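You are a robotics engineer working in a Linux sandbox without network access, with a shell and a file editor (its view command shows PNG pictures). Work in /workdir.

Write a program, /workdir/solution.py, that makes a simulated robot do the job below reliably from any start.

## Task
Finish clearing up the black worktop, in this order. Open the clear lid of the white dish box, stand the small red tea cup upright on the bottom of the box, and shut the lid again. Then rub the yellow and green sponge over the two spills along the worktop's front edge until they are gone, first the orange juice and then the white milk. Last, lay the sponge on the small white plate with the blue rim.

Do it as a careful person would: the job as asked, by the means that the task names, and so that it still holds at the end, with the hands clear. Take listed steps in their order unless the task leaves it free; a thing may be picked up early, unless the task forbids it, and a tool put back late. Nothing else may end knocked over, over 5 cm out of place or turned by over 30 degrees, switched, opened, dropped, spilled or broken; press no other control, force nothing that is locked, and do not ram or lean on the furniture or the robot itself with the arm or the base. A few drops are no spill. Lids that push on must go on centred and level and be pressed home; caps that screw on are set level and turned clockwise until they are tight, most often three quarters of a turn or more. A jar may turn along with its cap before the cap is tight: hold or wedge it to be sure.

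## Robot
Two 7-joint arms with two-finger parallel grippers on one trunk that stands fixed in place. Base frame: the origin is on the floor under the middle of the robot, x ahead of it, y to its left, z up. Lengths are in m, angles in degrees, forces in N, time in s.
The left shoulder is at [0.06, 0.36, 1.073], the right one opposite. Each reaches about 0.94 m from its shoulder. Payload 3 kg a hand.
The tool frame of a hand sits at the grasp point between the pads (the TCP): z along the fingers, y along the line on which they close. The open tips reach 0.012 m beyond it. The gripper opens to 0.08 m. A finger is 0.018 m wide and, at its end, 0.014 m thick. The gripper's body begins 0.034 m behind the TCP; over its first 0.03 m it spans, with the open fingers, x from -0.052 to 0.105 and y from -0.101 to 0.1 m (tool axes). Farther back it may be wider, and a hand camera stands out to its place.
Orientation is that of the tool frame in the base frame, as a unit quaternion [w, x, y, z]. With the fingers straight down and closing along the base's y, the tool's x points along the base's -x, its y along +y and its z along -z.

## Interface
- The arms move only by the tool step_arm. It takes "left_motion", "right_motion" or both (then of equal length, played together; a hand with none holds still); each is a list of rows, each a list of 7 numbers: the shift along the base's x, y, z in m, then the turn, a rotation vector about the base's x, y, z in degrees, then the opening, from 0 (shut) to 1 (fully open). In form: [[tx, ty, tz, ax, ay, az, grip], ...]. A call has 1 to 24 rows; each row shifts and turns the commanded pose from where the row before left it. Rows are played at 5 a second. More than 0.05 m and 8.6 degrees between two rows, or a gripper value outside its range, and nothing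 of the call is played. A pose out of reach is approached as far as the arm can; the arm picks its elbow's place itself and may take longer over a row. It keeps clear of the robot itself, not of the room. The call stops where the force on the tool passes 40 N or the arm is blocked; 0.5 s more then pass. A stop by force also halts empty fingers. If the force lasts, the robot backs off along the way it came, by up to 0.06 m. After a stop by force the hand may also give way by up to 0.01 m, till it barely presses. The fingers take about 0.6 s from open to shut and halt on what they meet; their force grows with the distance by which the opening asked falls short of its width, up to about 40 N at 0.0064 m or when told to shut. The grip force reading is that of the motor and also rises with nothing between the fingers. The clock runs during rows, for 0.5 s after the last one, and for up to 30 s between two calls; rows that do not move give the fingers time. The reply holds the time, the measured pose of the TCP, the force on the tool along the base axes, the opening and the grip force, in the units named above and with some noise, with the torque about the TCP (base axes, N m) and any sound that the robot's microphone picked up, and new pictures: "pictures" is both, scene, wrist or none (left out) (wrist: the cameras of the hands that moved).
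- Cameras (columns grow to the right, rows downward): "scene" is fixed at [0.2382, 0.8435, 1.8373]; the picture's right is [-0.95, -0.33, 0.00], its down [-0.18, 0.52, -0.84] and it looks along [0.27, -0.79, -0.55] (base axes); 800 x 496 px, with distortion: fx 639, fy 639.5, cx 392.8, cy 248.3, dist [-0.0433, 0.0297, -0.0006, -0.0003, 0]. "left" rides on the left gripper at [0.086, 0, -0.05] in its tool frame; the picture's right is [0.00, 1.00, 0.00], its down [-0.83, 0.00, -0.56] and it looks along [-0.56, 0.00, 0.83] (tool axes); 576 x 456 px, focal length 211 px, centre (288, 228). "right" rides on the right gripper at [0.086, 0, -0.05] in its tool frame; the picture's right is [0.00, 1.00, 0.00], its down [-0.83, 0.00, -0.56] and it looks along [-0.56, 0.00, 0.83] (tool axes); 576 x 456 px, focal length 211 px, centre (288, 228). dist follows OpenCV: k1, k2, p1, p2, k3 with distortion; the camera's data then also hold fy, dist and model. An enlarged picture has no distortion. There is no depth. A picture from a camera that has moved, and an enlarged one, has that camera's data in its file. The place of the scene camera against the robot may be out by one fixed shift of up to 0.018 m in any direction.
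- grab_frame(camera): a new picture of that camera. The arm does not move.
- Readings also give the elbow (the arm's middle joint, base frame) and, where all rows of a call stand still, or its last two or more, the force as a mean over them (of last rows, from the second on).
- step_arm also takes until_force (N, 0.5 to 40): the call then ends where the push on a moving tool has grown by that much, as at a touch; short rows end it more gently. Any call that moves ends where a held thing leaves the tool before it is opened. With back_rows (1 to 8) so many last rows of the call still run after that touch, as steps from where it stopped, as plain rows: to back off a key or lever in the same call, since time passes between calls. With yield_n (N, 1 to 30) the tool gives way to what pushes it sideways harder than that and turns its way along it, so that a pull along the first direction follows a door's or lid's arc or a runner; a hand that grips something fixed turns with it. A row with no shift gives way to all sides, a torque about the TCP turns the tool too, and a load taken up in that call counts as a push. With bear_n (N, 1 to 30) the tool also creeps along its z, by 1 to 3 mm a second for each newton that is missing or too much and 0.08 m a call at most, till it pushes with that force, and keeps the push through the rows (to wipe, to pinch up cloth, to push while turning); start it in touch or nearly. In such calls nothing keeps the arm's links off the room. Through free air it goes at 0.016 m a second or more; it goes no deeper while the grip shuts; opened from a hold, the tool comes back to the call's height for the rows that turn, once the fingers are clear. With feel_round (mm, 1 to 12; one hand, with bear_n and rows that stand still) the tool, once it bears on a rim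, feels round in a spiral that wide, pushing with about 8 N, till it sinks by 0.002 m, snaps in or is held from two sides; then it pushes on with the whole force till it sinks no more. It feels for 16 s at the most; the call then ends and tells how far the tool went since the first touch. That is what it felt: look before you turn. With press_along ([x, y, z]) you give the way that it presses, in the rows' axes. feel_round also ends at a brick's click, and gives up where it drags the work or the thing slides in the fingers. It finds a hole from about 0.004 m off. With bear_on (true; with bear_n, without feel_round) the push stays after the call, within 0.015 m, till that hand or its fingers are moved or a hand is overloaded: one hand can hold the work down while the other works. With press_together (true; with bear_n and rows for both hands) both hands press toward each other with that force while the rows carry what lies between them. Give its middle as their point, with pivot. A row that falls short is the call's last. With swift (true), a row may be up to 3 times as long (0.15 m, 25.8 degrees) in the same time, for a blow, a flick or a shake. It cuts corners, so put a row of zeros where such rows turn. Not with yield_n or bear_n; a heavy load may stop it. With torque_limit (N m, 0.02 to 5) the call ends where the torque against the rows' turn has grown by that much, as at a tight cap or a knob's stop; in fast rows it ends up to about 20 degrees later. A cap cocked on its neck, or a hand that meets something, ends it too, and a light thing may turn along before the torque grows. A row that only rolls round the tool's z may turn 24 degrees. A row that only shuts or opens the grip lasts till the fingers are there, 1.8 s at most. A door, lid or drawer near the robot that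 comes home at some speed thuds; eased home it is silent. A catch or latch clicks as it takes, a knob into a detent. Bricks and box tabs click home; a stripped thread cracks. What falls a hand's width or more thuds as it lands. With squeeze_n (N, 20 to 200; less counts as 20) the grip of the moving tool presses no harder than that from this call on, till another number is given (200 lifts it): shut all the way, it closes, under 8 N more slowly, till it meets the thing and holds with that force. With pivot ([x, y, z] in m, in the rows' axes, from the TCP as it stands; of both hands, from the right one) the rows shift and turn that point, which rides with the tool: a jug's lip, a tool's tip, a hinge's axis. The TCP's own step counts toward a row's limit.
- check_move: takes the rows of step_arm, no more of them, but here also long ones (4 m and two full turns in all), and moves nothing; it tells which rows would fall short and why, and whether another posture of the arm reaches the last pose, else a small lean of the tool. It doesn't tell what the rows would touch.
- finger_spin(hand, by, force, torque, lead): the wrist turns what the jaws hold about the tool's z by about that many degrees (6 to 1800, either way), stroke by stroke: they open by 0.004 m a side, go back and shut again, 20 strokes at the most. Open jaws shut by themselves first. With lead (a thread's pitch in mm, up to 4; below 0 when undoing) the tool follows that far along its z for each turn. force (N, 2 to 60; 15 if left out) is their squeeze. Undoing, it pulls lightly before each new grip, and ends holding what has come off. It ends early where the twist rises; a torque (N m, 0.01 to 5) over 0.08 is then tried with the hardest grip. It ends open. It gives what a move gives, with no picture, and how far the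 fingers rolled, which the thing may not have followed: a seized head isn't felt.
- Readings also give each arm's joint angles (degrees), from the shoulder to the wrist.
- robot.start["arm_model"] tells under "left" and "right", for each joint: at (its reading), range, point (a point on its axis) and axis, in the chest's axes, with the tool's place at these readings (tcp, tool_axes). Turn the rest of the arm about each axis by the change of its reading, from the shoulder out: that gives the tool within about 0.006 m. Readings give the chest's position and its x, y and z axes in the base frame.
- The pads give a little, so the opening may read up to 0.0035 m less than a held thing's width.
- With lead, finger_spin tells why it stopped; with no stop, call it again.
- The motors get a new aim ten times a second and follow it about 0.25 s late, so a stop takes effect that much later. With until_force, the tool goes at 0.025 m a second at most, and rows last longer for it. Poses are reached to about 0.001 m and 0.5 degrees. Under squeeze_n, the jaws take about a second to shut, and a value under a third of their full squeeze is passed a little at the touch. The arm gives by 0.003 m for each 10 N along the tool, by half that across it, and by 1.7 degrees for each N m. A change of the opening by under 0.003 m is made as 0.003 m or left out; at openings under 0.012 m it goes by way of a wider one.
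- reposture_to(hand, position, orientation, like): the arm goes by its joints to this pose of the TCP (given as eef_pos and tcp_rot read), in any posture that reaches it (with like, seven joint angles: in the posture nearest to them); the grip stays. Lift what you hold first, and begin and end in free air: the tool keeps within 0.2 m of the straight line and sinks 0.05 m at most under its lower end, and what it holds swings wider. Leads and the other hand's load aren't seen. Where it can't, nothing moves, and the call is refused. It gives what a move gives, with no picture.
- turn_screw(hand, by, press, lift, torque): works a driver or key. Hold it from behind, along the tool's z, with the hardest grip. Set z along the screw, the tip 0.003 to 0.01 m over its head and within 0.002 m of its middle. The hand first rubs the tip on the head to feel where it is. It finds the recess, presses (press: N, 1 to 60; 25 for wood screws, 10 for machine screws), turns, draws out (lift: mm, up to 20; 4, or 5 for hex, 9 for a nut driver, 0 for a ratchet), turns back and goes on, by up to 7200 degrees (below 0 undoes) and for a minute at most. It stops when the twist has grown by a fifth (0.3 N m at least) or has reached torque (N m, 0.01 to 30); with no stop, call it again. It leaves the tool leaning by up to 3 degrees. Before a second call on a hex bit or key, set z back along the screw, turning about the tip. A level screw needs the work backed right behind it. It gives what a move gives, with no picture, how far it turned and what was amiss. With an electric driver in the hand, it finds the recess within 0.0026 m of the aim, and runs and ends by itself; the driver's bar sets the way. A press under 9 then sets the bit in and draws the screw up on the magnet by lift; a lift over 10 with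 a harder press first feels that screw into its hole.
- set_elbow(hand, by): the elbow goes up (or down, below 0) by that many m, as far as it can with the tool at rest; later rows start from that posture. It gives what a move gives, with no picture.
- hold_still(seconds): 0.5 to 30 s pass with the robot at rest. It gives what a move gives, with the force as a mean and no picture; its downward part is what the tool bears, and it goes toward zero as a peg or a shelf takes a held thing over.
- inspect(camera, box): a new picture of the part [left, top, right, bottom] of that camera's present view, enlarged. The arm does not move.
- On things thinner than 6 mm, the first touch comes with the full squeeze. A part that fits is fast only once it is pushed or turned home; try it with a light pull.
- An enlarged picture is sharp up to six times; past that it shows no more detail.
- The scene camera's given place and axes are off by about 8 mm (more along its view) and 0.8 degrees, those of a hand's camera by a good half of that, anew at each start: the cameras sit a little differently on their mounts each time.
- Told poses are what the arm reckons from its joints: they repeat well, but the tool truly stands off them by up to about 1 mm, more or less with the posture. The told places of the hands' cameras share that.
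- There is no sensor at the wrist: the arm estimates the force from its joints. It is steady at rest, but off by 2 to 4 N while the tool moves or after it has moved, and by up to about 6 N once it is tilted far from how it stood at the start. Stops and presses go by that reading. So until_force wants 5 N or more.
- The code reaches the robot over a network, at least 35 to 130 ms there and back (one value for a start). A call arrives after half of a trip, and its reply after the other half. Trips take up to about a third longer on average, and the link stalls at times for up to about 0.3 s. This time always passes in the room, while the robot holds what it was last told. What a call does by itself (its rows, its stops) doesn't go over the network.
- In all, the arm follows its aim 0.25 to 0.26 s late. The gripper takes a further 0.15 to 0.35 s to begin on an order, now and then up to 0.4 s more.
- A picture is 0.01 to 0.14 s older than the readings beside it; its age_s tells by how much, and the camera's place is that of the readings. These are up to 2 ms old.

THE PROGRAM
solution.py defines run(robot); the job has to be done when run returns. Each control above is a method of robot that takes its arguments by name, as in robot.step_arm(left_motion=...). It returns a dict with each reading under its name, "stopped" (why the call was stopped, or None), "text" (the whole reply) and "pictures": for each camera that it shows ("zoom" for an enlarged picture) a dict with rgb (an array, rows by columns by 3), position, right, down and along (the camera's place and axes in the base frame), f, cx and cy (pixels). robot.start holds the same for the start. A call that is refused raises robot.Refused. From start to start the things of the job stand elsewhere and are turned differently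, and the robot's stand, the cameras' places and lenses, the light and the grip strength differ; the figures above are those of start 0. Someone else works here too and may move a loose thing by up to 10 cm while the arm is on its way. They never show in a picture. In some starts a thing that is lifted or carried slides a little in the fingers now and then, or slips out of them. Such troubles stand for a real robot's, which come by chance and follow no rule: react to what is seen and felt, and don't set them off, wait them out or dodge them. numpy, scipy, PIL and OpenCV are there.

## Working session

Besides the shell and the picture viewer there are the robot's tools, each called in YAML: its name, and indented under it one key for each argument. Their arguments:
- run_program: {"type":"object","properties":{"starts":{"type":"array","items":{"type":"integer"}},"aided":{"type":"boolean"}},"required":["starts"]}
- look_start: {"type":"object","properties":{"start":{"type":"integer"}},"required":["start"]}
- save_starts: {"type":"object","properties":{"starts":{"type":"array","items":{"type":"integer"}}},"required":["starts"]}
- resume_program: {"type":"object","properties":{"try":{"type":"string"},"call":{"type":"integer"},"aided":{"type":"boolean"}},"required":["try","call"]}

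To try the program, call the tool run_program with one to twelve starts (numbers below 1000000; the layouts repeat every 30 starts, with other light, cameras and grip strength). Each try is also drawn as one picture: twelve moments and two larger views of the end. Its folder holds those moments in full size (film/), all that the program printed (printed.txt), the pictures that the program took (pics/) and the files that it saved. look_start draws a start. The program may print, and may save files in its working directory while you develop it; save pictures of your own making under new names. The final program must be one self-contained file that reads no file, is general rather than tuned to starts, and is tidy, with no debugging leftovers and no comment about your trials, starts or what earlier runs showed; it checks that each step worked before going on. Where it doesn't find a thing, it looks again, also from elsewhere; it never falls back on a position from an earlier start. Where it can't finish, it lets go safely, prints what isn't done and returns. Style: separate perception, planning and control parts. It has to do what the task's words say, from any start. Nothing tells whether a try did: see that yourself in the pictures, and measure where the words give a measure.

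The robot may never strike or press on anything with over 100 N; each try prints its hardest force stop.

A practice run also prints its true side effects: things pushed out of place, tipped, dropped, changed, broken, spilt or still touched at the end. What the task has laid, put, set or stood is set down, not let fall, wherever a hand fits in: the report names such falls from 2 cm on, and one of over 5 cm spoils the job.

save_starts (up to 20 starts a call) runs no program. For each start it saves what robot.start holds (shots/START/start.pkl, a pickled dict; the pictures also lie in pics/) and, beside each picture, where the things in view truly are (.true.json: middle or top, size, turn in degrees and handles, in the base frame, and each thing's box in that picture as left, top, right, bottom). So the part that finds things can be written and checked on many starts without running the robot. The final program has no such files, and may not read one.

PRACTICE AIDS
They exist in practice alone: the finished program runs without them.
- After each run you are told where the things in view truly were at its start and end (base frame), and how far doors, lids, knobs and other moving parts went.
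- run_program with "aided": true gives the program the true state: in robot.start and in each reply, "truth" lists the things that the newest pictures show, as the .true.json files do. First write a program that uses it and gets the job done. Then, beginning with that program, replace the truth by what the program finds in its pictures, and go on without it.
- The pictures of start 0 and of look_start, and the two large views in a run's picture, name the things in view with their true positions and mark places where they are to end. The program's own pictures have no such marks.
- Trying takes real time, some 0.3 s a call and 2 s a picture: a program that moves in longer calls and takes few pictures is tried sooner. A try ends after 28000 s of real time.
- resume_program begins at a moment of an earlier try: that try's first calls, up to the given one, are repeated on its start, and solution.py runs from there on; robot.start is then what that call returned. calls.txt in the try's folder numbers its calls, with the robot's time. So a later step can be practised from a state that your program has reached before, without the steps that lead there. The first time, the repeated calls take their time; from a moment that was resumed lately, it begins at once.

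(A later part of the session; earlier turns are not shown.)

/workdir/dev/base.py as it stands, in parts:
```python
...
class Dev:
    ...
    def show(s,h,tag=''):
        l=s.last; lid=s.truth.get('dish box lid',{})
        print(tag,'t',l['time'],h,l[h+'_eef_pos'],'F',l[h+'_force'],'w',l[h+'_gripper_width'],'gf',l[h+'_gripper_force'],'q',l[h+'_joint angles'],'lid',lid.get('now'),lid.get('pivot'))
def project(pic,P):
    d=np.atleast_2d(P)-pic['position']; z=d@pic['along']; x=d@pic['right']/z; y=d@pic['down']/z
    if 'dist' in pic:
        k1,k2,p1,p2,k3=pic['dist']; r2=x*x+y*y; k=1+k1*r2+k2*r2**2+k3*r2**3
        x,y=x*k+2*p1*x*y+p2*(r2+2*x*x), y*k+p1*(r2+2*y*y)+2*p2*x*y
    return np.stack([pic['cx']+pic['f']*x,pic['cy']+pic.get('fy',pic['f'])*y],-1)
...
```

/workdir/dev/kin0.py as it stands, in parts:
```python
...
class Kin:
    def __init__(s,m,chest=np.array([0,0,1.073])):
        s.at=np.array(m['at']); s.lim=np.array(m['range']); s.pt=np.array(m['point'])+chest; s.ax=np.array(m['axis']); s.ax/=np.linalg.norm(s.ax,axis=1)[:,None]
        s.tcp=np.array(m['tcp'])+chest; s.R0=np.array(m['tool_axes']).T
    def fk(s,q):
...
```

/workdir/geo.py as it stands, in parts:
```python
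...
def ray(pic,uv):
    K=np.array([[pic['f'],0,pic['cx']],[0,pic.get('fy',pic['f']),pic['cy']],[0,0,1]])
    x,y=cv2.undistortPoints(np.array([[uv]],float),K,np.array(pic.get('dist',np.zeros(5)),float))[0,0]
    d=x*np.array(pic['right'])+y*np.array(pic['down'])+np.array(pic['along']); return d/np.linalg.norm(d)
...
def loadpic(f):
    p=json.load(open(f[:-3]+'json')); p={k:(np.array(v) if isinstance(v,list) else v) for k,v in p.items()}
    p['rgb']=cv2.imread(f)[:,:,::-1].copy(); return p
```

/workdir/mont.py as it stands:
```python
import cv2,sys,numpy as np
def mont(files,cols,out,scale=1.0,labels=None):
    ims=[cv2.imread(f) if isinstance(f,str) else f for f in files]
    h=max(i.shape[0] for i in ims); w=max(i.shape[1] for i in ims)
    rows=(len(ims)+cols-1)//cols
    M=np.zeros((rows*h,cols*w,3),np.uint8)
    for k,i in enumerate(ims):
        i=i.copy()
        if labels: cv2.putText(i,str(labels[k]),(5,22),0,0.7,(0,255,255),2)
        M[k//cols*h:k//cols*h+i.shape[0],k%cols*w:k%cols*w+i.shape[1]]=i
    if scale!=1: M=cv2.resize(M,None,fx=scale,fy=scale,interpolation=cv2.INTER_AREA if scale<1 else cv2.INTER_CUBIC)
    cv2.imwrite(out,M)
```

View /workdir/v/a.png

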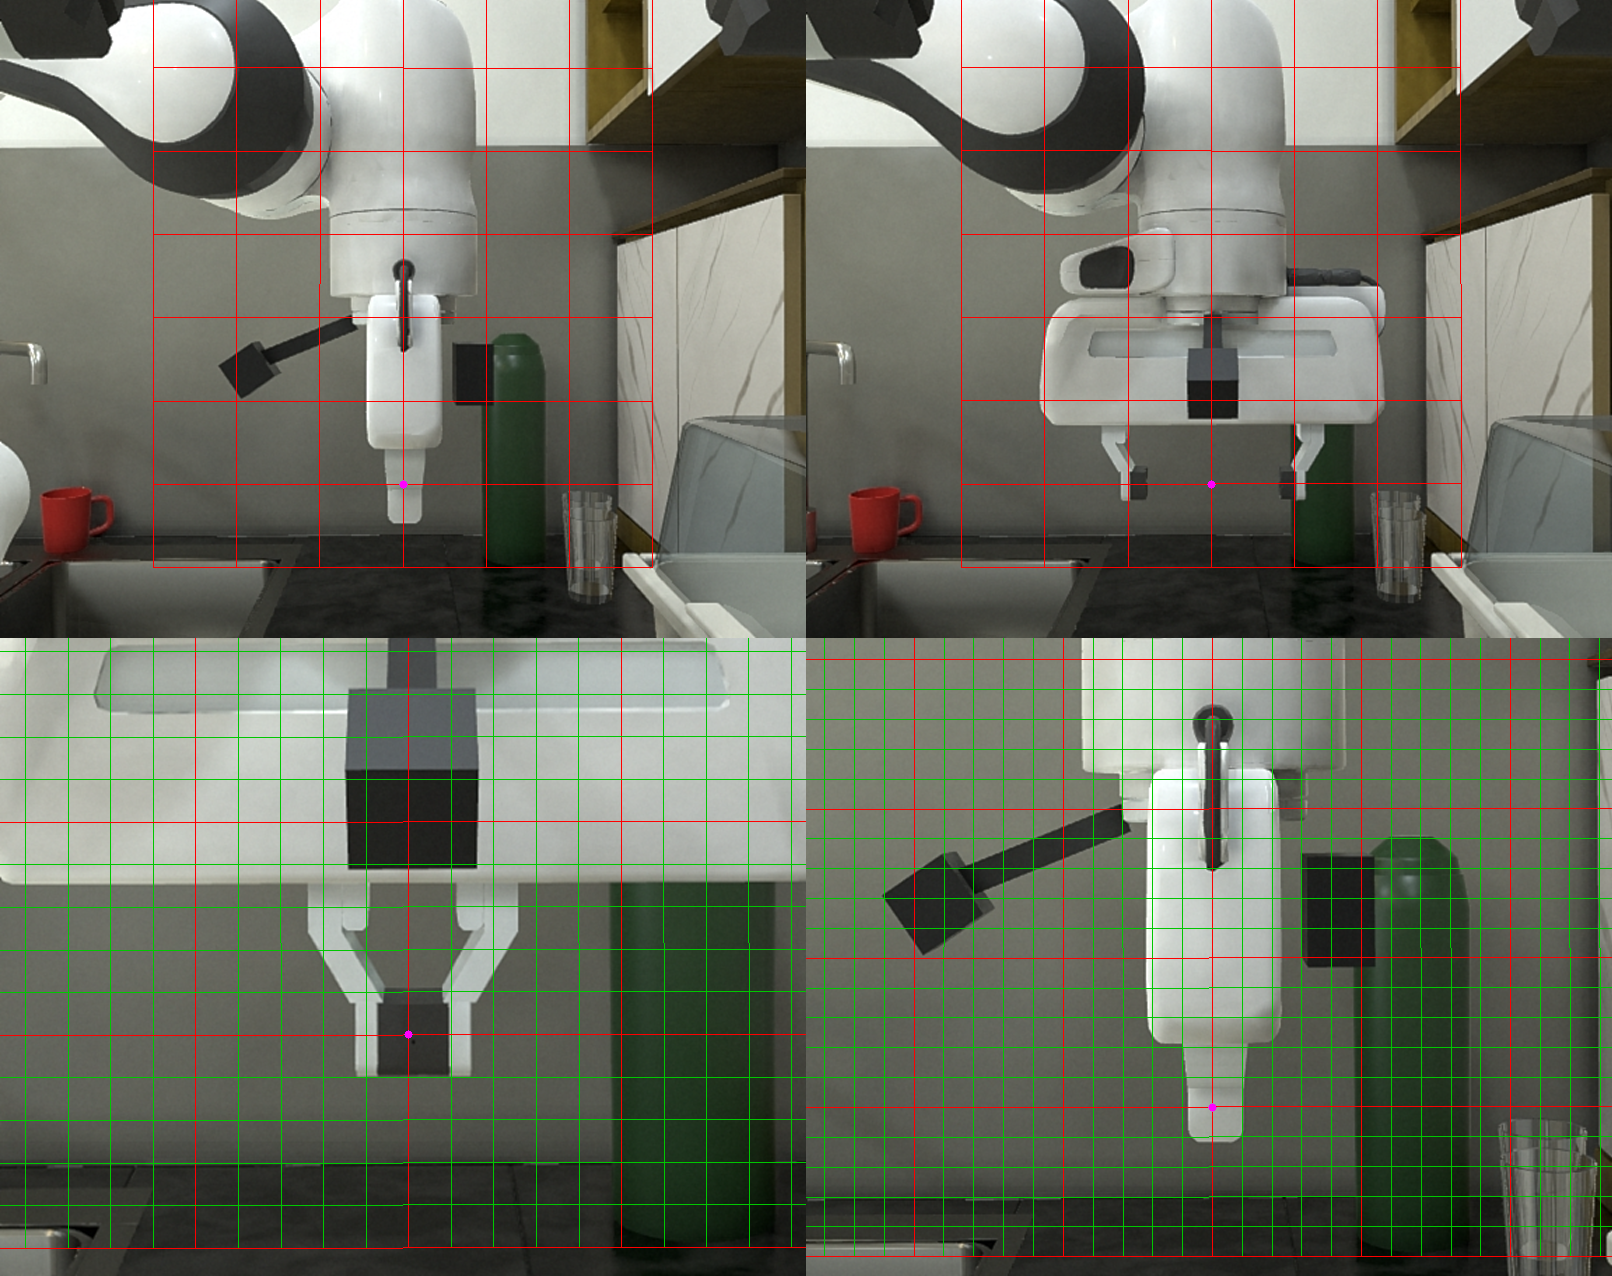

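```bash
cd /workdir; python3 - <<'E'
from geo import *; from mont import mont
def pl(pic,uv,z):
    o=pic['position']; d=ray(pic,uv); return (o+d*(z-o[2])/d[2]).round(4)
a=loadpic('runs/003_start0/pics/001_zoom.png'); b=loadpic('runs/003_start0/pics/002_zoom.png'); c=loadpic('runs/003_start0/pics/005_zoom.png')
print([pl(a,uv,0.989) for uv in [(457,373),(185,304),(592,156)]])
print([pl(b,uv,0.989) for uv in [(49,171),(458,172)]],[pl(b,uv,0.82) for uv in [(125,121),(392,121)]])
def draw(pic,k=1.5):
    im=cv2.resize(pic['rgb'][:,:,::-1],None,fx=k,fy=k,interpolation=cv2.INTER_CUBIC); C=np.array([0.79,-0.335,0])
    def rect(hx,hy,z,col,cx=0):
        P=np.array([[sx*hx+cx,sy*hy,z] for sx,sy in [(-1,-1),(1,-1),(1,1),(-1,1),(-1,-1)]])+C
        for i in range(4):
            L=P[i]+(P[i+1]-P[i])*np.linspace(0,1,20)[:,None]; L=L[(L-pic['position'])@pic['along']>0.02]
            if len(L)>1: cv2.polylines(im,[((project(pic,L)+0.5)*k-0.5).round().astype(np.int32)],False,col,1)
    rect(0.166,0.226,0.989,(0,0,255)); rect(0.166,0.226,0.973,(0,0,255)); rect(0.154,0.214,0.989,(0,128,255)); rect(0.125,0.19,0.82,(0,255,0)); rect(0.15,0.21,0.989,(255,255,0)); rect(0.133,0.193,1.127,(255,255,0))
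    rect(0.0125,0.045,1.013,(255,0,255),-0.165)
    return im
mont([draw(a,1.1),draw(b,1.3),draw(loadpic('runs/004_start0/pics/008_zoom.png'),1.3),draw(loadpic('runs/004_start0/pics/013_right.png'),1.3)],2,'v/a.png')
E
ls runs/004_start0/pics | grep png | tr '\n' ' '
```

```text
[array([ 0.5927, -0.0888,  0.989 ]), array([ 0.9012, -0.0999,  0.989 ]), array([ 0.5764, -0.5304,  0.989 ])]
[array([ 0.6258, -0.5658,  0.989 ]), array([ 0.6266, -0.1084,  0.989 ])] [array([ 0.6532, -0.5203,  0.82  ]), array([ 0.6527, -0.1489,  0.82  ])]
000_left.png 000_right.png 000_scene.png 004_left.png 005_zoom.png 007_left.png 008_zoom.png 013_right.png 014_zoom.png 018_right.png 019_zoom.png 
```

View /workdir/v/a.png

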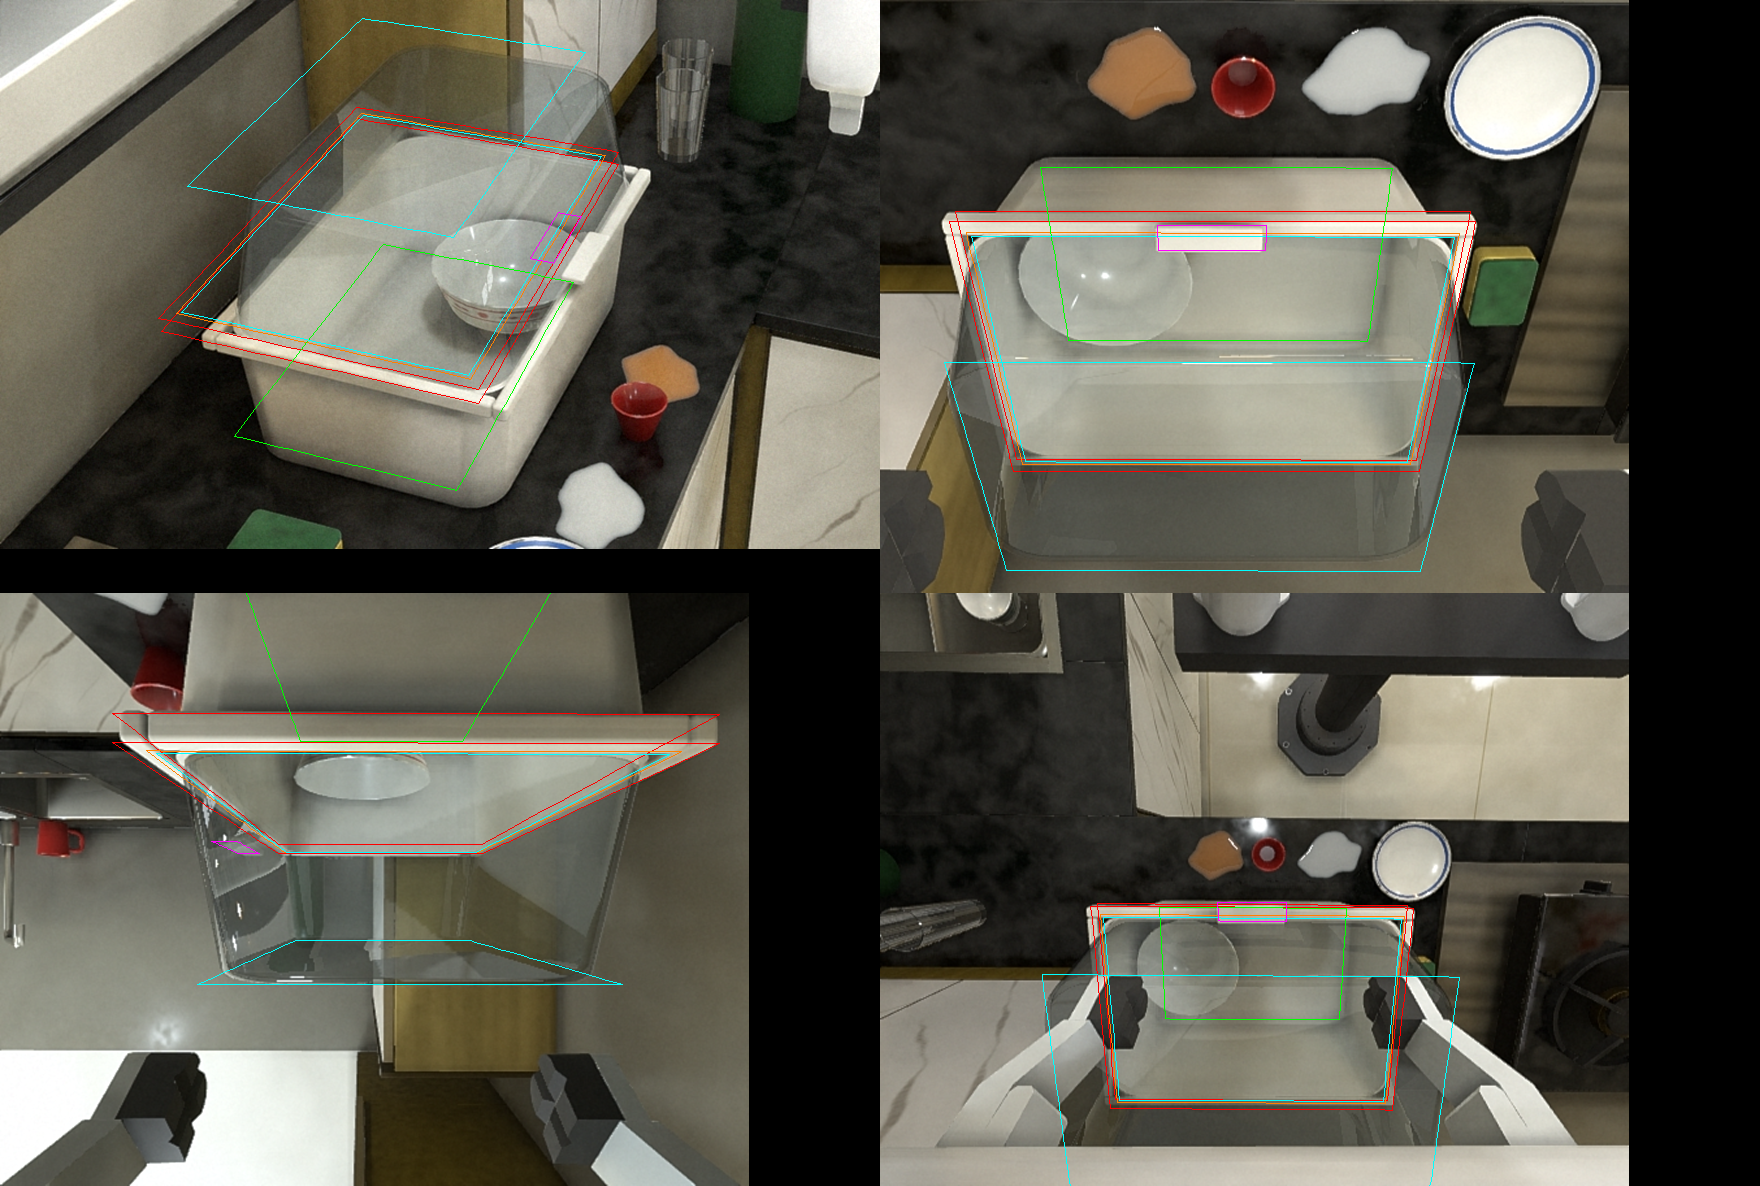

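```bash
cd /workdir; mkdir -p src; cat > src/00_head.py <<'E'
"""Clear the worktop: tea cup into the dish box, wipe up two spills, sponge onto the plate.

Parts: geometry and the model of the kitchen, perception, planning, control, and the job itself.
Lengths are in m and angles in degrees; places are in the robot's base frame unless said otherwise.
"""
import itertools
from dataclasses import dataclass, field, replace

import cv2
import numpy as np
from scipy import ndimage, optimize
from scipy.spatial.transform import Rotation

# ======================================================================================
# Geometry and the model of the kitchen
# ======================================================================================

X, Y, Z = np.eye(3)
HANDS = ("left", "right")
FINGERS_DOWN = np.diag([-1.0, 1.0, -1.0])
MAX_OPENING = 0.08
CAMERA_PLACE = np.array([0.086, 0.0, -0.05])  # in the tool frame
CAMERA_LEAN = 34.3                            # of its view from the tool's z

TOP = 0.82  # height of the worktop
# Fixed furniture as (x range, y range, z range) in the room frame: its origin is on the floor under
# the inner corner of the worktop, x points at the wall behind the box and y runs along the front edge.
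WALL_X = 0.615
FURNITURE = {
    "worktop": ((0.0, 0.7), (-0.7, 2.0), (0.0, TOP)),
    "sink top": ((-2.0, 0.0), (-0.7, 0.0), (0.0, TOP)),
    "wall": ((WALL_X, 1.0), (-0.7, 2.0), (0.0, 2.5)),
    "wall cupboard": ((0.285, 0.7), (-0.7, 0.49), (1.505, 2.5)),
    "cooker hood": ((0.105, 0.7), (0.63, 1.6), (1.54, 2.5)),
    "dish cupboard": ((0.31, 0.7), (-0.7, -0.015), (TOP, 1.37)),
    "hob": ((0.11, 0.56), (0.70, 1.5), (TOP, 0.95)),
    "glassware": ((0.08, 0.31), (-0.7, -0.24), (TOP, 1.2)),
    "tap": ((-1.2, -0.1), (-0.7, -0.3), (TOP, 1.3)),
}

# The dish box in its own frame: origin on the floor under its middle, x from the lid's tab to the hinge.
BOX_FLOOR = TOP + 0.005
BOX_FOOT = np.array([0.133, 0.195])    # half sizes of the bottom
BOX_MOUTH = np.array([0.150, 0.210])   # half sizes under the rim
RIM_HALF = np.array([0.166, 0.228])
RIM_Z, RIM_BAR = 0.989, 0.016
HINGE = np.array([0.150, 0.0, RIM_Z])
LID_HEIGHT, LID_TAPER = 0.138, 0.017
TAB_MIDDLE = np.array([-0.165, 0.0, 1.009])
TAB_HALF = np.array([0.0125, 0.045, 0.004])
BOWL_RADIUS, BOWL_TOP = 0.088, 0.905

CUP_RADIUS, CUP_FOOT, CUP_HEIGHT = 0.030, 0.016, 0.045
SPONGE_HALF = np.array([0.045, 0.030, 0.015])
PLATE_RADIUS, PLATE_TOP, PLATE_FLOOR = 0.075, 0.842, 0.829


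def unit(v):
    return v / np.linalg.norm(v)


def turn(axis, degrees):
    """Rotation matrix about an axis."""
    return Rotation.from_rotvec(unit(np.asarray(axis, float)) * np.radians(degrees)).as_matrix()


def turn_between(start, end):
    """Rotation vector, in degrees, that takes one orientation to another."""
    return np.degrees(Rotation.from_matrix(end @ start.T).as_rotvec())


def wrap(degrees, period=360.0):
    return (degrees + period / 2) % period - period / 2


def bearing(v):
    return float(np.degrees(np.arctan2(v[1], v[0])))


def at_height(point, z):
    return np.array([point[0], point[1], z], float)


def hand_axes(yaw, pitch=0.0, roll=0.0):
    """Tool orientation: fingers lean from straight down toward the bearing `yaw`, then roll about themselves."""
    return turn(Z, yaw) @ turn(Y, -pitch) @ FINGERS_DOWN @ turn(Z, roll)


@dataclass(frozen=True)
class Frame:
    """A place on the floor plan with a heading. Heights pass through unchanged."""
    x: float
    y: float
    yaw: float = 0.0

    @property
    def origin(self):
        return np.array([self.x, self.y, 0.0])

    @property
    def axes(self):
        return turn(Z, self.yaw)

    def to_base(self, points):
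        return np.asarray(points, float) @ self.axes.T + self.origin

    def to_local(self, points):
        return (np.asarray(points, float) - self.origin) @ self.axes

    def moved(self, shift, by=0.0):
        return Frame(self.x + shift[0], self.y + shift[1], self.yaw + by)

    def distance(self, other):
        return float(np.hypot(self.x - other.x, self.y - other.y))


def on_lid(points, angle):
    """Where points of the shut lid (box frame) lie when it is open by an angle."""
    return (np.asarray(points, float) - HINGE) @ turn(Y, angle).T + HINGE


@dataclass
class World:
    """What is known of the kitchen. A loose thing is None while it is in a hand or not found."""
    room: Frame = None
    box: Frame = None
    lid: float = 0.0
    bowl: Frame = None
    cup: Frame = None
    sponge: Frame = None
    plate: Frame = None
    spills: dict = field(default_factory=dict)  # name -> points on the worktop


class Failure(Exception):
    """A step could not be done."""

E
cat > src/20_planning.py <<'E'

# ======================================================================================
# Planning: the arm's kinematics, room to move, and the search for paths
# ======================================================================================

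def _hand_spheres():
    """Spheres (x, y, z, radius) that cover the gripper's body, its camera and the wrist, in the tool frame."""
    spheres = [(x, y, -0.044, 0.008) for x in (-0.014, 0.014) for y in np.linspace(-0.095, 0.095, 9)]
    spheres += [(0.0, y, z, r) for y in np.linspace(-0.081, 0.081, 6) for z, r in ((-0.060, 0.022), (-0.086, 0.024))]
    spheres += [(0.0, y, -0.128, 0.022) for y in (-0.072, -0.05, 0.055, 0.084)]
    spheres += [(-0.041, y, z, 0.013) for y in (-0.012, 0.012) for z in (-0.058, -0.075)]
    spheres += [(0.092, 0.0, -0.067, 0.022), (0.058, 0.0, -0.087, 0.009)]
    spheres += [(0.0, 0.0, z, 0.046) for z in (-0.135, -0.17, -0.21, -0.25)]
    return np.array(spheres)


HAND_SPHERES = _hand_spheres()
FINGER_SPHERES = np.array([(0.0, 0.007, 0.002, 0.009), (0.0, 0.014, -0.020, 0.011)])
HAND_MARGIN, ARM_MARGIN = 0.004, 0.010


class Chain:
    """Kinematics of one arm, for many postures at once (rows of seven joint angles)."""

    def __init__(self, model, chest):
        self.zero = np.array(model["at"], float)
        self.low, self.high = np.array(model["range"], float).T
        self.points = np.array(model["point"]) + chest
        self.axes = np.array([unit(np.array(a)) for a in model["axis"]])
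        self.tcp = np.array(model["tcp"]) + chest
        self.tool = Rotation.from_matrix(np.array(model["tool_axes"]).T).as_matrix()
        self.cross = np.array([np.cross(np.eye(3), a) for a in self.axes])
        self.shoulder = self.points[0]

    def forward(self, q):
        """Joint places, joint axes, TCP and tool axes."""
        angle = np.radians(np.atleast_2d(q) - self.zero)
        rot, shift = np.eye(3)[None], np.zeros((len(angle), 3))
        places, axes = np.empty((2, len(angle), 7, 3))
        for i, (point, k) in enumerate(zip(self.points, self.cross)):
            places[:, i], axes[:, i] = rot @ point + shift, rot @ self.axes[i]
            a = angle[:, i, None, None]
            rot = rot @ (np.eye(3) + np.sin(a) * k + (1 - np.cos(a)) * (k @ k))
            shift = places[:, i] - rot @ point
        return places, axes, rot @ self.tcp + shift, rot @ self.tool

    def pose(self, q):
        _, _, tcp, tool = self.forward(q)
        return tcp[0], tool[0]

    def approach(self, q, place, axes, steps, damping=1e-5):
        """Least joint motion toward a pose, as the arm itself moves. Gives the postures and what is left over."""
        q = np.array(q, float)
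        for step in range(steps + 1):
            joints, hinges, tcp, tool = self.forward(q)
            twist = Rotation.from_matrix(axes @ tool.transpose(0, 2, 1)).as_rotvec()
            error = np.concatenate([place - tcp, twist], 1)
            if step == steps:
                return q, np.linalg.norm(error * [1, 1, 1, 0.1, 0.1, 0.1], axis=1)
            jac = np.concatenate([np.cross(hinges, tcp[:, None] - joints), hinges], 2)
            gram = jac.transpose(0, 2, 1) @ jac + damping * np.eye(6)
            move = np.degrees(jac @ np.linalg.solve(gram, error[..., None]))[..., 0]
            move /= np.maximum(1.0, np.abs(move).max(1, keepdims=True) / 35.0)
            q = np.clip(q + move, self.low, self.high)

    def seeds(self, place, axes):
        """Postures with the elbow at several places, from which to solve for poses: (poses, seeds, 7)."""
        sense = np.sign(self.axes[0, 2])
        facing = np.degrees(np.arctan2(*(place - self.shoulder)[:, 1::-1].T)) * sense
        swings = [(0, 0, 0), (35, -20, -35), (-35, -20, 35), (35, 25, -35), (-35, 25, 35), (70, -45, -75),
                  (-70, -45, 75), (70, 45, -75), (-70, 45, 75)]
        q = np.tile([0.0, 0.0, 0.0, 110.0, 0.0, 55.0, 0.0], (len(place), len(swings), 1))
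        q[..., :3] = swings
        q[..., 0] += facing[:, None]
        _, hinges, _, tool = self.forward(q.reshape(-1, 7))
        wanted = np.repeat(axes, len(swings), 0)
        sine = sum(np.einsum("ni,ni->n", np.cross(tool[..., k], wanted[..., k]), hinges[:, 6]) for k in (0, 1))
        cosine = sum(np.einsum("ni,ni->n", tool[..., k], wanted[..., k]) for k in (0, 1))
        middle = (self.low[6] + self.high[6]) / 2
        q[..., 6] = (wrap(np.degrees(np.arctan2(sine, cosine)) - middle) + middle).reshape(q.shape[:2])
        return np.clip(q, self.low + 5, self.high - 5)

    def strain(self, q):
        """0 for an easy posture, 1 or more where a joint is too near its end or the arm too straight."""
        room = np.minimum(q - self.low, self.high - q)
        easy = np.array([38.0, 22.0, 38.0, 12.0, 38.0, 18.0, 38.0])
        least = np.array([18.0, 6.0, 18.0, 4.0, 18.0, 4.0, 10.0])
        stretched = (52.0 - q[:, 3]) / 16.0
        return np.maximum(((easy - room) / (easy - least)).max(1), stretched).clip(0)

    def spheres(self, q, opening=MAX_OPENING):
        """Centres (postures, spheres, 3) and radii, in the order fingers, hand, arm."""
        joints, hinges, tcp, tool = self.forward(q)
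        finger = FINGER_SPHERES + [0, opening / 2, 0, 0]
        local = np.concatenate([finger, finger * [1, -1, 1, 1], HAND_SPHERES])
        shoulder, upper, elbow, wrist = joints[:, 0], joints[:, 2], joints[:, 3], joints[:, 4]
        along = hinges[:, 4] * np.sign(np.einsum("ni,ni->n", hinges[:, 4], wrist - elbow))[:, None]
        side = hinges[:, 5]
        arm = [(wrist + side * s, 0.057) for s in (0.0, 0.04, 0.07)]
        arm += [((wrist + tcp - 0.207 * tool[..., 2]) / 2, 0.05)]
        arm += [(wrist - along * a + side * s, r) for a, s, r in (
            (0.06, 0.09, 0.034), (0.10, 0.085, 0.032), (0.14, 0.075, 0.032), (0.18, 0.045, 0.05),
            (0.22, 0.0, 0.06), (0.27, 0.0, 0.06), (0.32, 0.0, 0.06))]
        arm += [(elbow + hinges[:, 3] * s, 0.06) for s in (-0.06, 0.0, 0.06)]
        arm += [(shoulder + (upper - shoulder) * t, 0.063) for t in (0.8, 0.6, 0.4)]
        centres = np.concatenate([tcp[:, None] + local[:, :3] @ tool.transpose(0, 2, 1),
                                  np.stack([c for c, _ in arm], 1)], 1)
        return centres, np.concatenate([local[:, 3], [r for _, r in arm]])


FINGERS = slice(0, 2 * len(FINGER_SPHERES))
HAND = slice(0, FINGERS.stop + len(HAND_SPHERES))
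ARM = slice(HAND.stop, None)


def slab(frame, middle, half, lean=np.eye(3)):
    """A block (middle, axes, half sizes) that is given in a frame."""
    return frame.to_base(middle), frame.axes @ lean, np.asarray(half, float)


def sloping_walls(low_half, low_z, high_half, high_z, thickness):
    """The four walls of a tub or a dome as (middle, half sizes, lean)."""
    for axis, sign in itertools.product((0, 1), (-1, 1)):
        spread = high_half[axis] - low_half[axis]
        middle, half = (low_z + high_z) / 2 * Z, np.full(3, np.hypot(high_z - low_z, spread) / 2)
        middle[axis] = sign * ((low_half[axis] + high_half[axis]) / 2 - thickness / 2)
        half[axis], half[1 - axis] = thickness / 2, (low_half[1 - axis] + high_half[1 - axis]) / 2
        yield middle, half, turn((Y, -X)[axis], sign * np.degrees(np.arctan2(spread, high_z - low_z)))


def solids(world):
    """The kitchen as lists of blocks by name, and of upright drums (middle, radius, half height) by name."""
    blocks = {name: [slab(world.room, np.mean(span, 1), np.ptp(span, axis=1) / 2)] for name, span in FURNITURE.items()}
    box = world.box
    blocks["box"] = [slab(box, *wall) for wall in sloping_walls(BOX_FOOT, TOP, BOX_MOUTH, RIM_Z, 0.005)]
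    blocks["rim"] = [slab(box, *wall) for wall in sloping_walls(RIM_HALF, RIM_Z - RIM_BAR, RIM_HALF, RIM_Z, 0.014)]
    crown, crown_z = BOX_MOUTH - LID_TAPER, RIM_Z + LID_HEIGHT
    panes = list(sloping_walls(BOX_MOUTH, RIM_Z, crown, crown_z, 0.004))
    panes += [((crown_z - 0.002) * Z, (*crown, 0.002), np.eye(3)), (TAB_MIDDLE, TAB_HALF, np.eye(3))]
    blocks["lid"] = [slab(box, on_lid(middle, world.lid), half, turn(Y, world.lid) @ lean)
                     for middle, half, lean in panes]
    if world.sponge:
        blocks["sponge"] = [slab(world.sponge, (TOP + SPONGE_HALF[2]) * Z, SPONGE_HALF)]
    drums = {}
    for name, radius, top in (("cup", CUP_RADIUS, TOP + CUP_HEIGHT + 0.005), ("plate", PLATE_RADIUS, PLATE_TOP),
                              ("bowl", BOWL_RADIUS, BOWL_TOP)):
        thing = getattr(world, name)
        if thing:
            drums[name] = (at_height(thing.origin, (TOP + top) / 2), radius, (top - TOP) / 2)
    return blocks, drums


class Space:
    """Room to move: the kitchen, the other arm, and what the fingers hold and may touch."""

    def __init__(self, world, other_arm, opening=MAX_OPENING, touch=(), load=None):
        blocks, self.drums = solids(world)
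        self.other_arm, self.opening, self.touch = other_arm, opening, touch
        self.load = np.zeros((0, 4)) if load is None else load
        names, parts = zip(*[(name, part) for name in blocks for part in blocks[name]])
        self.touchable = np.array([name in touch for name in names])
        self.axes = np.concatenate([axes for _, axes, _ in parts], 1).astype(np.float32)
        self.offset = np.concatenate([middle @ axes for middle, axes, _ in parts]).astype(np.float32)
        self.half = np.concatenate([half for _, _, half in parts]).astype(np.float32)

    def distance(self, points, touching=False):
        """Distance from points (..., 3) to the nearest thing."""
        flat = points.reshape(-1, 3).astype(np.float32)
        out = np.abs(flat @ self.axes - self.offset) - self.half
        x, y, z = out[:, 0::3], out[:, 1::3], out[:, 2::3]
        gap = np.sqrt(x.clip(0) ** 2 + y.clip(0) ** 2 + z.clip(0) ** 2) + np.maximum(np.maximum(x, y), z).clip(max=0)
        gap = (gap[:, ~self.touchable] if touching else gap).min(1)
        for name, (middle, radius, half) in self.drums.items():
            if not (touching and name in self.touch):
                side = np.hypot(flat[:, 0] - middle[0], flat[:, 1] - middle[1]) - radius
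                over = np.abs(flat[:, 2] - middle[2]) - half
                gap = np.minimum(gap, np.hypot(side.clip(0), over.clip(0)) + np.maximum(side, over).clip(max=0))
        return gap.reshape(points.shape[:-1])

    def clearance(self, chain, q):
        """For each posture, the room that is left beyond the safety margins; below 0 it is too tight."""
        centres, radii = chain.spheres(q, self.opening)
        body = slice(FINGERS.stop, None)
        margin = np.full(len(radii), HAND_MARGIN)
        margin[ARM] = ARM_MARGIN
        room = (self.distance(centres[:, body]) - (radii + margin)[body]).min(1)
        tips, tip_radii = centres[:, FINGERS], radii[FINGERS]
        if len(self.load):
            _, _, tcp, tool = chain.forward(q)
            tips = np.concatenate([tips, tcp[:, None] + self.load[:, :3] @ tool.transpose(0, 2, 1)], 1)
            tip_radii = np.concatenate([tip_radii, self.load[:, 3]])
        room = np.minimum(room, (self.distance(tips, touching=True) - tip_radii).min(1) - HAND_MARGIN / 2)
        return np.minimum(room, self._from_robot(chain, centres, radii))

    def _from_robot(self, chain, centres, radii):
        def gap(a, a_radii, b, b_radii):
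            squares = (a ** 2).sum(2)[..., None] + (b ** 2).sum(-1)[..., None, :] - 2 * a @ np.swapaxes(b, -1, -2)
            return (np.sqrt(squares.clip(0)) - a_radii[:, None] - b_radii).min((1, 2))

        near = slice(FINGERS.stop + 18, HAND.stop + 4)
        column = chain.shoulder + np.array([0.03, -0.05, -0.13, -0.21, -0.29])[:, None] * Z
        room = gap(centres[:, near.start:], radii[near.start:], *self.other_arm) - 0.035
        room = np.minimum(room, gap(centres[:, near], radii[near], column, np.array([0.115, 0.1, 0.075, 0.075, 0.1])))
        room = np.minimum(room, gap(centres[:, near], radii[near], centres[:, -3:], radii[-3:]))
        camera = slice(near.start, HAND.stop - 4)
        forearm = slice(HAND.stop + 4, HAND.stop + 11)
        return np.minimum(room, gap(centres[:, camera], radii[camera], centres[:, forearm], radii[forearm]))


@dataclass
class Option:
    """One way to do a step: tool poses (place, axes) to pass through, and how little it is liked."""
    poses: list
    cost: float = 0.0
    note: object = None
    posture: np.ndarray = None    # where the arm is to start it from
    clearance: float = 0.0


def best_options(chain, options, spaces, now, reposture=True, least=0.0, count=4):
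    """The best options that the arm can follow, best first.

    spaces[i] is the room on the way to pose i. With `reposture` the arm may take any posture for the first
    pose, else it goes there straight from the posture `now`.
    """
    if not options:
        return []
    places = np.array([[place for place, _ in o.poses] for o in options])
    axes = np.array([[tool for _, tool in o.poses] for o in options])
    if reposture:
        seeds = np.concatenate([chain.seeds(places[:, 0], axes[:, 0]), np.tile(now, (len(options), 1, 1))], 1)
        which = np.repeat(np.arange(len(options)), seeds.shape[1])
        q, error = chain.approach(seeds.reshape(-1, 7), places[which, 0], axes[which, 0], 14, damping=1e-3)
        ok = (error < 0.002) & (chain.strain(q) < 1)
        q, which = q[ok], which[ok]
        _, distinct = np.unique(np.c_[which, np.round(q[:, [0, 2, 4]] / 14)], axis=0, return_index=True)
        q, which = q[distinct], which[distinct]
        places, axes = (np.concatenate([a[:, :1], a], 1) for a in (places, axes))
    else:
        which, q = np.arange(len(options)), np.tile(now, (len(options), 1))
        places, axes = (np.concatenate([np.repeat(a[None, None], len(options), 0), b], 1)
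                        for a, b in zip(chain.pose(now), (places, axes)))
    first, room, strain = q.copy(), np.full(len(q), np.inf), np.zeros(len(q))
    for leg, space in enumerate(spaces):
        shift = places[:, leg + 1] - places[:, leg]
        twist = Rotation.from_matrix(axes[:, leg + 1] @ axes[:, leg].transpose(0, 2, 1)).as_rotvec()
        steps = int(np.ceil(max(np.linalg.norm(shift, axis=1).max() / 0.03,
                                np.linalg.norm(twist, axis=1).max() / 0.2, 0.5)))
        for t in np.arange(1, steps + 1) / steps:
            if not len(q):
                return []
            tool = Rotation.from_rotvec(twist * t).as_matrix() @ axes[:, leg]
            after, error = chain.approach(q, (places[:, leg] + shift * t)[which], tool[which], 2)
            strain = np.maximum(strain, np.maximum(chain.strain(after), (np.abs(after - q).max(1) - 15) / 15))
            ok = (error < 0.003) & (strain < 1)
            if ok.any():
                room[ok] = np.minimum(room[ok], space.clearance(chain, after[ok]))
            ok &= room >= least
            q, which, first, room, strain = after[ok], which[ok], first[ok], room[ok], strain[ok]
    cost = (np.array([o.cost for o in options])[which] + 3 * (1 - room.clip(max=0.02) / 0.02) ** 2 + 2 * strain ** 2
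            + np.abs(first - now).sum(1) / 400 + (np.abs(first[:, [0, 2, 4]]).max(1) / 130) ** 2 / 2)
    return [replace(options[which[i]], posture=first[i], clearance=float(room[i]), cost=float(cost[i]))
            for i in np.argsort(cost)[:count]]


def joint_route(chain, space, start, goal, rng):
    """Postures that lead from one posture to another on straight lines in joint space, or None."""
    ends = space.clearance(chain, np.array([start, goal]))

    def room(a, b):
        """How far each of the lines a -> b stays above the room it needs; less is needed near the two ends."""
        a, b = np.broadcast_arrays(np.atleast_2d(a), np.atleast_2d(b))
        t = np.linspace(0, 1, int(np.abs(b - a).max() / 4) + 2)[:, None, None]
        q = (a + (b - a) * t).reshape(-1, 7)
        need = np.min([np.full(len(q), 0.02)] + [end - 0.001 + np.abs(q - posture).max(1) * 0.0008
                                                 for end, posture in zip(ends, (start, goal))], 0)
        return (space.clearance(chain, q) - need).reshape(len(t), -1).min(0)

    if room(start, goal)[0] >= 0:
        return [goal]
    trees = [[[start]], [[goal]]]
    for spread in (12, 20, 30, 30, 40, 40, 50, 50):
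        vias = start + (goal - start) * rng.uniform(0, 1, (150, 1)) + rng.normal(0, spread, (150, 7))
        vias = vias[chain.strain(vias) < 1]
        vias = vias[space.clearance(chain, vias) > 0.03][:30] if len(vias) else vias
        if not len(vias):
            continue
        reached = []
        for tree in trees:
            routes = [min(tree, key=lambda r: np.abs(r[-1] - via).sum() + 40 * len(r)) for via in vias]
            free = room(np.array([r[-1] for r in routes]), vias) >= 0
            reached.append([r + [via] if ok else None for r, via, ok in zip(routes, vias, free)])
            tree += [r for r in reached[-1] if r]
        whole = [a[1:] + b[-2::-1] for a, b in zip(*reached) if a and b]
        if whole:
            return min(whole, key=lambda r: np.abs(np.diff([start] + r, axis=0)).max(1).sum())
    return None

E
cat > src/25_motions.py <<'E'

# ======================================================================================
# Planning: the tool paths of the single steps
# ======================================================================================

def camera_pose(eye, target, yaw):
    """Tool pose that puts the hand's camera at `eye` and pitches it toward a target along the bearing `yaw`."""
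    sight = target - eye
    axes = hand_axes(yaw, np.degrees(np.arctan2(sight @ turn(Z, yaw)[:, 0], -sight[2])) - CAMERA_LEAN)
    return eye - axes @ CAMERA_PLACE, axes


# The two shut fingertips, as points in the tool frame; their front edges are rounded.
FINGERTIPS = np.array([(sx * x, sy * 0.013, z) for sx in (-1, 1) for sy in (-1, 1)
                       for x, z in [(0.006, 0.0105), (0.008, 0.0095)] + [(0.0087, z) for z in np.arange(0.008, -0.03, -0.001)]])
TAB_EDGE = TAB_MIDDLE[0] - TAB_HALF[0]


def tab_pose(box, angle, axes, side, depth, gap=0.0, along=0.0):
    """Tool pose in which the shut fingertips lie `depth` behind the tab's edge, under it (side -1) or on it (+1)."""
    tips = FINGERTIPS @ (turn(Y, -angle) @ box.axes.T @ axes).T
    x = TAB_EDGE + depth - tips[:, 0].max()
    engaged = tips[tips[:, 0] + x >= TAB_EDGE + min(0.001, depth - 0.006)]
    z = TAB_MIDDLE[2] + side * (TAB_HALF[2] + gap) - side * (side * engaged[:, 2]).min()
    return box.to_base(on_lid([x, along, z], angle)), axes


def lid_angles(start, end):
    return np.linspace(start, end, int(np.ceil(abs(end - start) / 6)) + 1)


def lid_poses(box, start, end, style):
    """Tool poses that swing the lid: clear of the tab, at the tab, along the arc, and clear of it again."""
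    side = 1 if end < start else -1
    (yaw_shut, pitch_shut), (yaw_open, pitch_open), along = style

    def pose(angle, depth, gap=0.0):
        part = angle / 80
        axes = hand_axes(box.yaw + yaw_shut + (yaw_open - yaw_shut) * part, pitch_shut + (pitch_open - pitch_shut) * part)
        return tab_pose(box, angle, axes, side, depth, gap, along)

    def depth_at(angle):
        return np.interp(angle, (0, 5), (0.009, 0.020)) if side < 0 else 0.020

    def backed(pose, by):
        return pose[0] - by * pose[1][:, 2], pose[1]

    ready = pose(start, depth_at(start), 0.012)
    free = pose(end, depth_at(end), 0.008)
    return ([backed(ready, 0.06), ready] + [pose(a, depth_at(a)) for a in lid_angles(start, end)]
            + [free, backed(free, 0.06)])


def lid_options(box, start, end):
    styles = itertools.product(itertools.product((-16, -8, 0, 8, 16), (52, 62, 72)),
                               itertools.product((-25, 0, 25), (56, 64, 74)), (0.0,))
    return [Option(lid_poses(box, start, end, style), abs(style[0][0]) / 40 + abs(style[1][0]) / 60, style)
            for style in styles]

E
cat > dev/truthworld.py <<'E'
def true_world(th, stand_yaw, plate_nominal=None):
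    p=np.array(plate_nominal if plate_nominal is not None else th['plate']['centre'])
    o=p+turn(Z,stand_yaw)@np.array([0.485-0.57,-0.565+0.03,0])
    w=World(room=Frame(o[0],o[1],stand_yaw))
    update_world(w,th); return w
def update_world(w,th):
    if 'dish box lid' in th:
        l=th['dish box lid']; yaw=bearing(l['axis'])-90
        if abs(wrap(yaw-45))<1: yaw=45
        c=np.array(l['pivot'])-turn(Z,yaw)@HINGE
        w.box=Frame(c[0],c[1],yaw); w.lid=l['now']
        b=w.box.to_base([-0.03,-0.113,0]); w.bowl=Frame(b[0],b[1])
    if 'tea cup' in th: w.cup=Frame(*th['tea cup']['centre'][:2])
    if 'plate' in th: w.plate=Frame(*th['plate']['centre'][:2])
    if 'sponge' in th:
        c=np.array(th['sponge']['corners']); e=max([c[1]-c[0],c[2]-c[1]],key=lambda v:np.linalg.norm(v[:2]))
        w.sponge=Frame(*th['sponge']['centre'][:2],bearing(e))
E
cat > off.py <<'E'
"""offline helpers: load the solution's parts and a start"""
import glob,pickle,json,time
for _f in sorted(glob.glob('/workdir/src/*.py')): exec(compile(open(_f).read(),_f,'exec'))
exec(open('/workdir/dev/truthworld.py').read())
from mont import mont
np.set_printoptions(precision=3,suppress=True,linewidth=200)
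def truth(s):
    th={}
    for c in ['scene','right','left']:
        for t in json.load(open(f'/workdir/shots/{s}/pics/000_{c}.true.json'))['things']: th.setdefault(t['name'],t)
    return th
def start(s): return pickle.load(open(f'/workdir/shots/{s}/start.pkl','rb'))
def tworld(s): return true_world(truth(s),45 if s%30 in (3,8,19,21) else 0,[0.52,0.02,0.831] if s%30==27 else None)
def chains(st): return {h:Chain(st['arm_model'][h],np.array(st['chest position'])) for h in HANDS}
def loadpic(f):
    p=json.load(open(f[:-3]+'json')); p={k:(np.array(v) if isinstance(v,list) else v) for k,v in p.items()}
    p['rgb']=cv2.imread(f)[:,:,::-1].copy(); return p
def parked(ch,h):
    c,r=ch[h].spheres(np.array([-10,-35,0,95,0,120,-10.]),0.08); return c[0,22:],r[22:]
E
cat > t1.py <<'E'
from off import *
for s in [0,1,13,5,3,25]:
    st=start(s); w=tworld(s); ch=chains(st)
    for h in (['left'] if s==3 else ['right']):
        oth=parked(ch,'left' if h=='right' else 'right'); now=np.array(st[h+'_joint angles'])
        for a,b in [(0,77),(77,0)]:
            t=time.time()
            ang=[a,a]+list(lid_angles(a,b))+[b,b]
            sp=[Space(replace(w,lid=x),oth,0,('lid','rim')) for x in ang]
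            r=best_options(ch[h],lid_options(w.box,a,b),sp,now,least=-0.005)
            print(s,h,a,b,'%.1fs'%(time.time()-t))
            for o in r[:2]: print('   ',o.note,o.posture.round(0),round(o.clearance,4),round(o.cost,2))
E
python3 t1.py
```

```text
0 right 0 77 0.8s
    ((16, 52), (0, 74), 0.0) [ -29.  -13.   35.  146.  119.   15. -121.] 0.0063 3.96
    ((-16, 52), (25, 64), 0.0) [-66. -27.  76. 160.   4. -19.  31.] 0.0073 4.08
0 right 77 0 1.6s
    ((16, 52), (0, 56), 0.0) [ 2. 24. -0. 70. -2. 31.  2.] 0.0033 2.91
    ((16, 52), (0, 56), 0.0) [-26.  28.  39.  68. -31.  34.  16.] 0.0033 3.2
1 right 0 77 0.6s
    ((-16, 52), (0, 74), 0.0) [-39. -45.  48. 169. -57. -10.  91.] 0.0063 4.81
    ((-16, 52), (0, 64), 0.0) [-39. -45.  48. 169. -57. -10.  91.] 0.0057 4.93
1 right 77 0 2.3s
    ((-8, 52), (0, 56), 0.0) [  5.   4.   1.  97. -13.  24.  16.] 0.0033 3.79
    ((0, 52), (25, 56), 0.0) [-45.   8.  51.  93.  23.  30. -36.] 0.0012 4.17
13 right 0 77 0.6s
    ((16, 52), (0, 74), 0.0) [   2.  -40.   24.  170.  125.    7. -110.] 0.0063 5.27
    ((16, 52), (25, 74), 0.0) [   2.  -40.   24.  170.  125.    7. -110.] 0.0048 6.02
13 right 77 0 2.2s
    ((0, 52), (25, 56), 0.0) [-44.  -5.  45. 103.  41.  33. -47.] 0.0012 4.27
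    ((-8, 52), (25, 56), 0.0) [-44.  -5.  45. 103.  41.  33. -46.] 0.0013 4.46
5 right 0 77 0.7s
    ((16, 52), (0, 64), 0.0) [ -20.  -22.   28.  155.  119.   16. -119.] 0.0057 3.87
    ((16, 52), (0, 56), 0.0) [ -20.  -22.   28.  155.  119.   16. -119.] 0.0053 3.97
5 right 77 0 2.3s
    ((16, 52), (0, 56), 0.0) [-33.  16.  40.  85. -22.  28.  14.] 0.0033 3.19
    ((16, 52), (0, 56), 0.0) [-39.  17.  47.  85. -27.  29.  17.] 0.0033 3.27
3 left 0 77 1.8s
    ((0, 62), (0, 74), 0.0) [-68. -60.  93. 137.  -3.  24.  84.] 0.0174 1.45
    ((0, 62), (0, 64), 0.0) [-68. -60.  93. 137.  -3.  24.  84.] 0.0171 1.47
3 left 77 0 1.5s
    ((0, 52), (0, 56), 0.0) [ 49.  33. -68.  73.  -5.  47.  45.] 0.0033 2.98
    ((0, 52), (0, 56), 0.0) [ 48.  32. -66.  73.  -7.  47.  46.] 0.0033 3.04
25 right 0 77 1.2s
    ((0, 52), (0, 74), 0.0) [ 78.  15. -64. 144.  10. -21.  10.] 0.0141 2.02
    ((0, 52), (0, 74), 0.0) [ 83.  18. -73. 145.  -6. -21.  26.] 0.0141 2.17
25 right 77 0 0.5s
```

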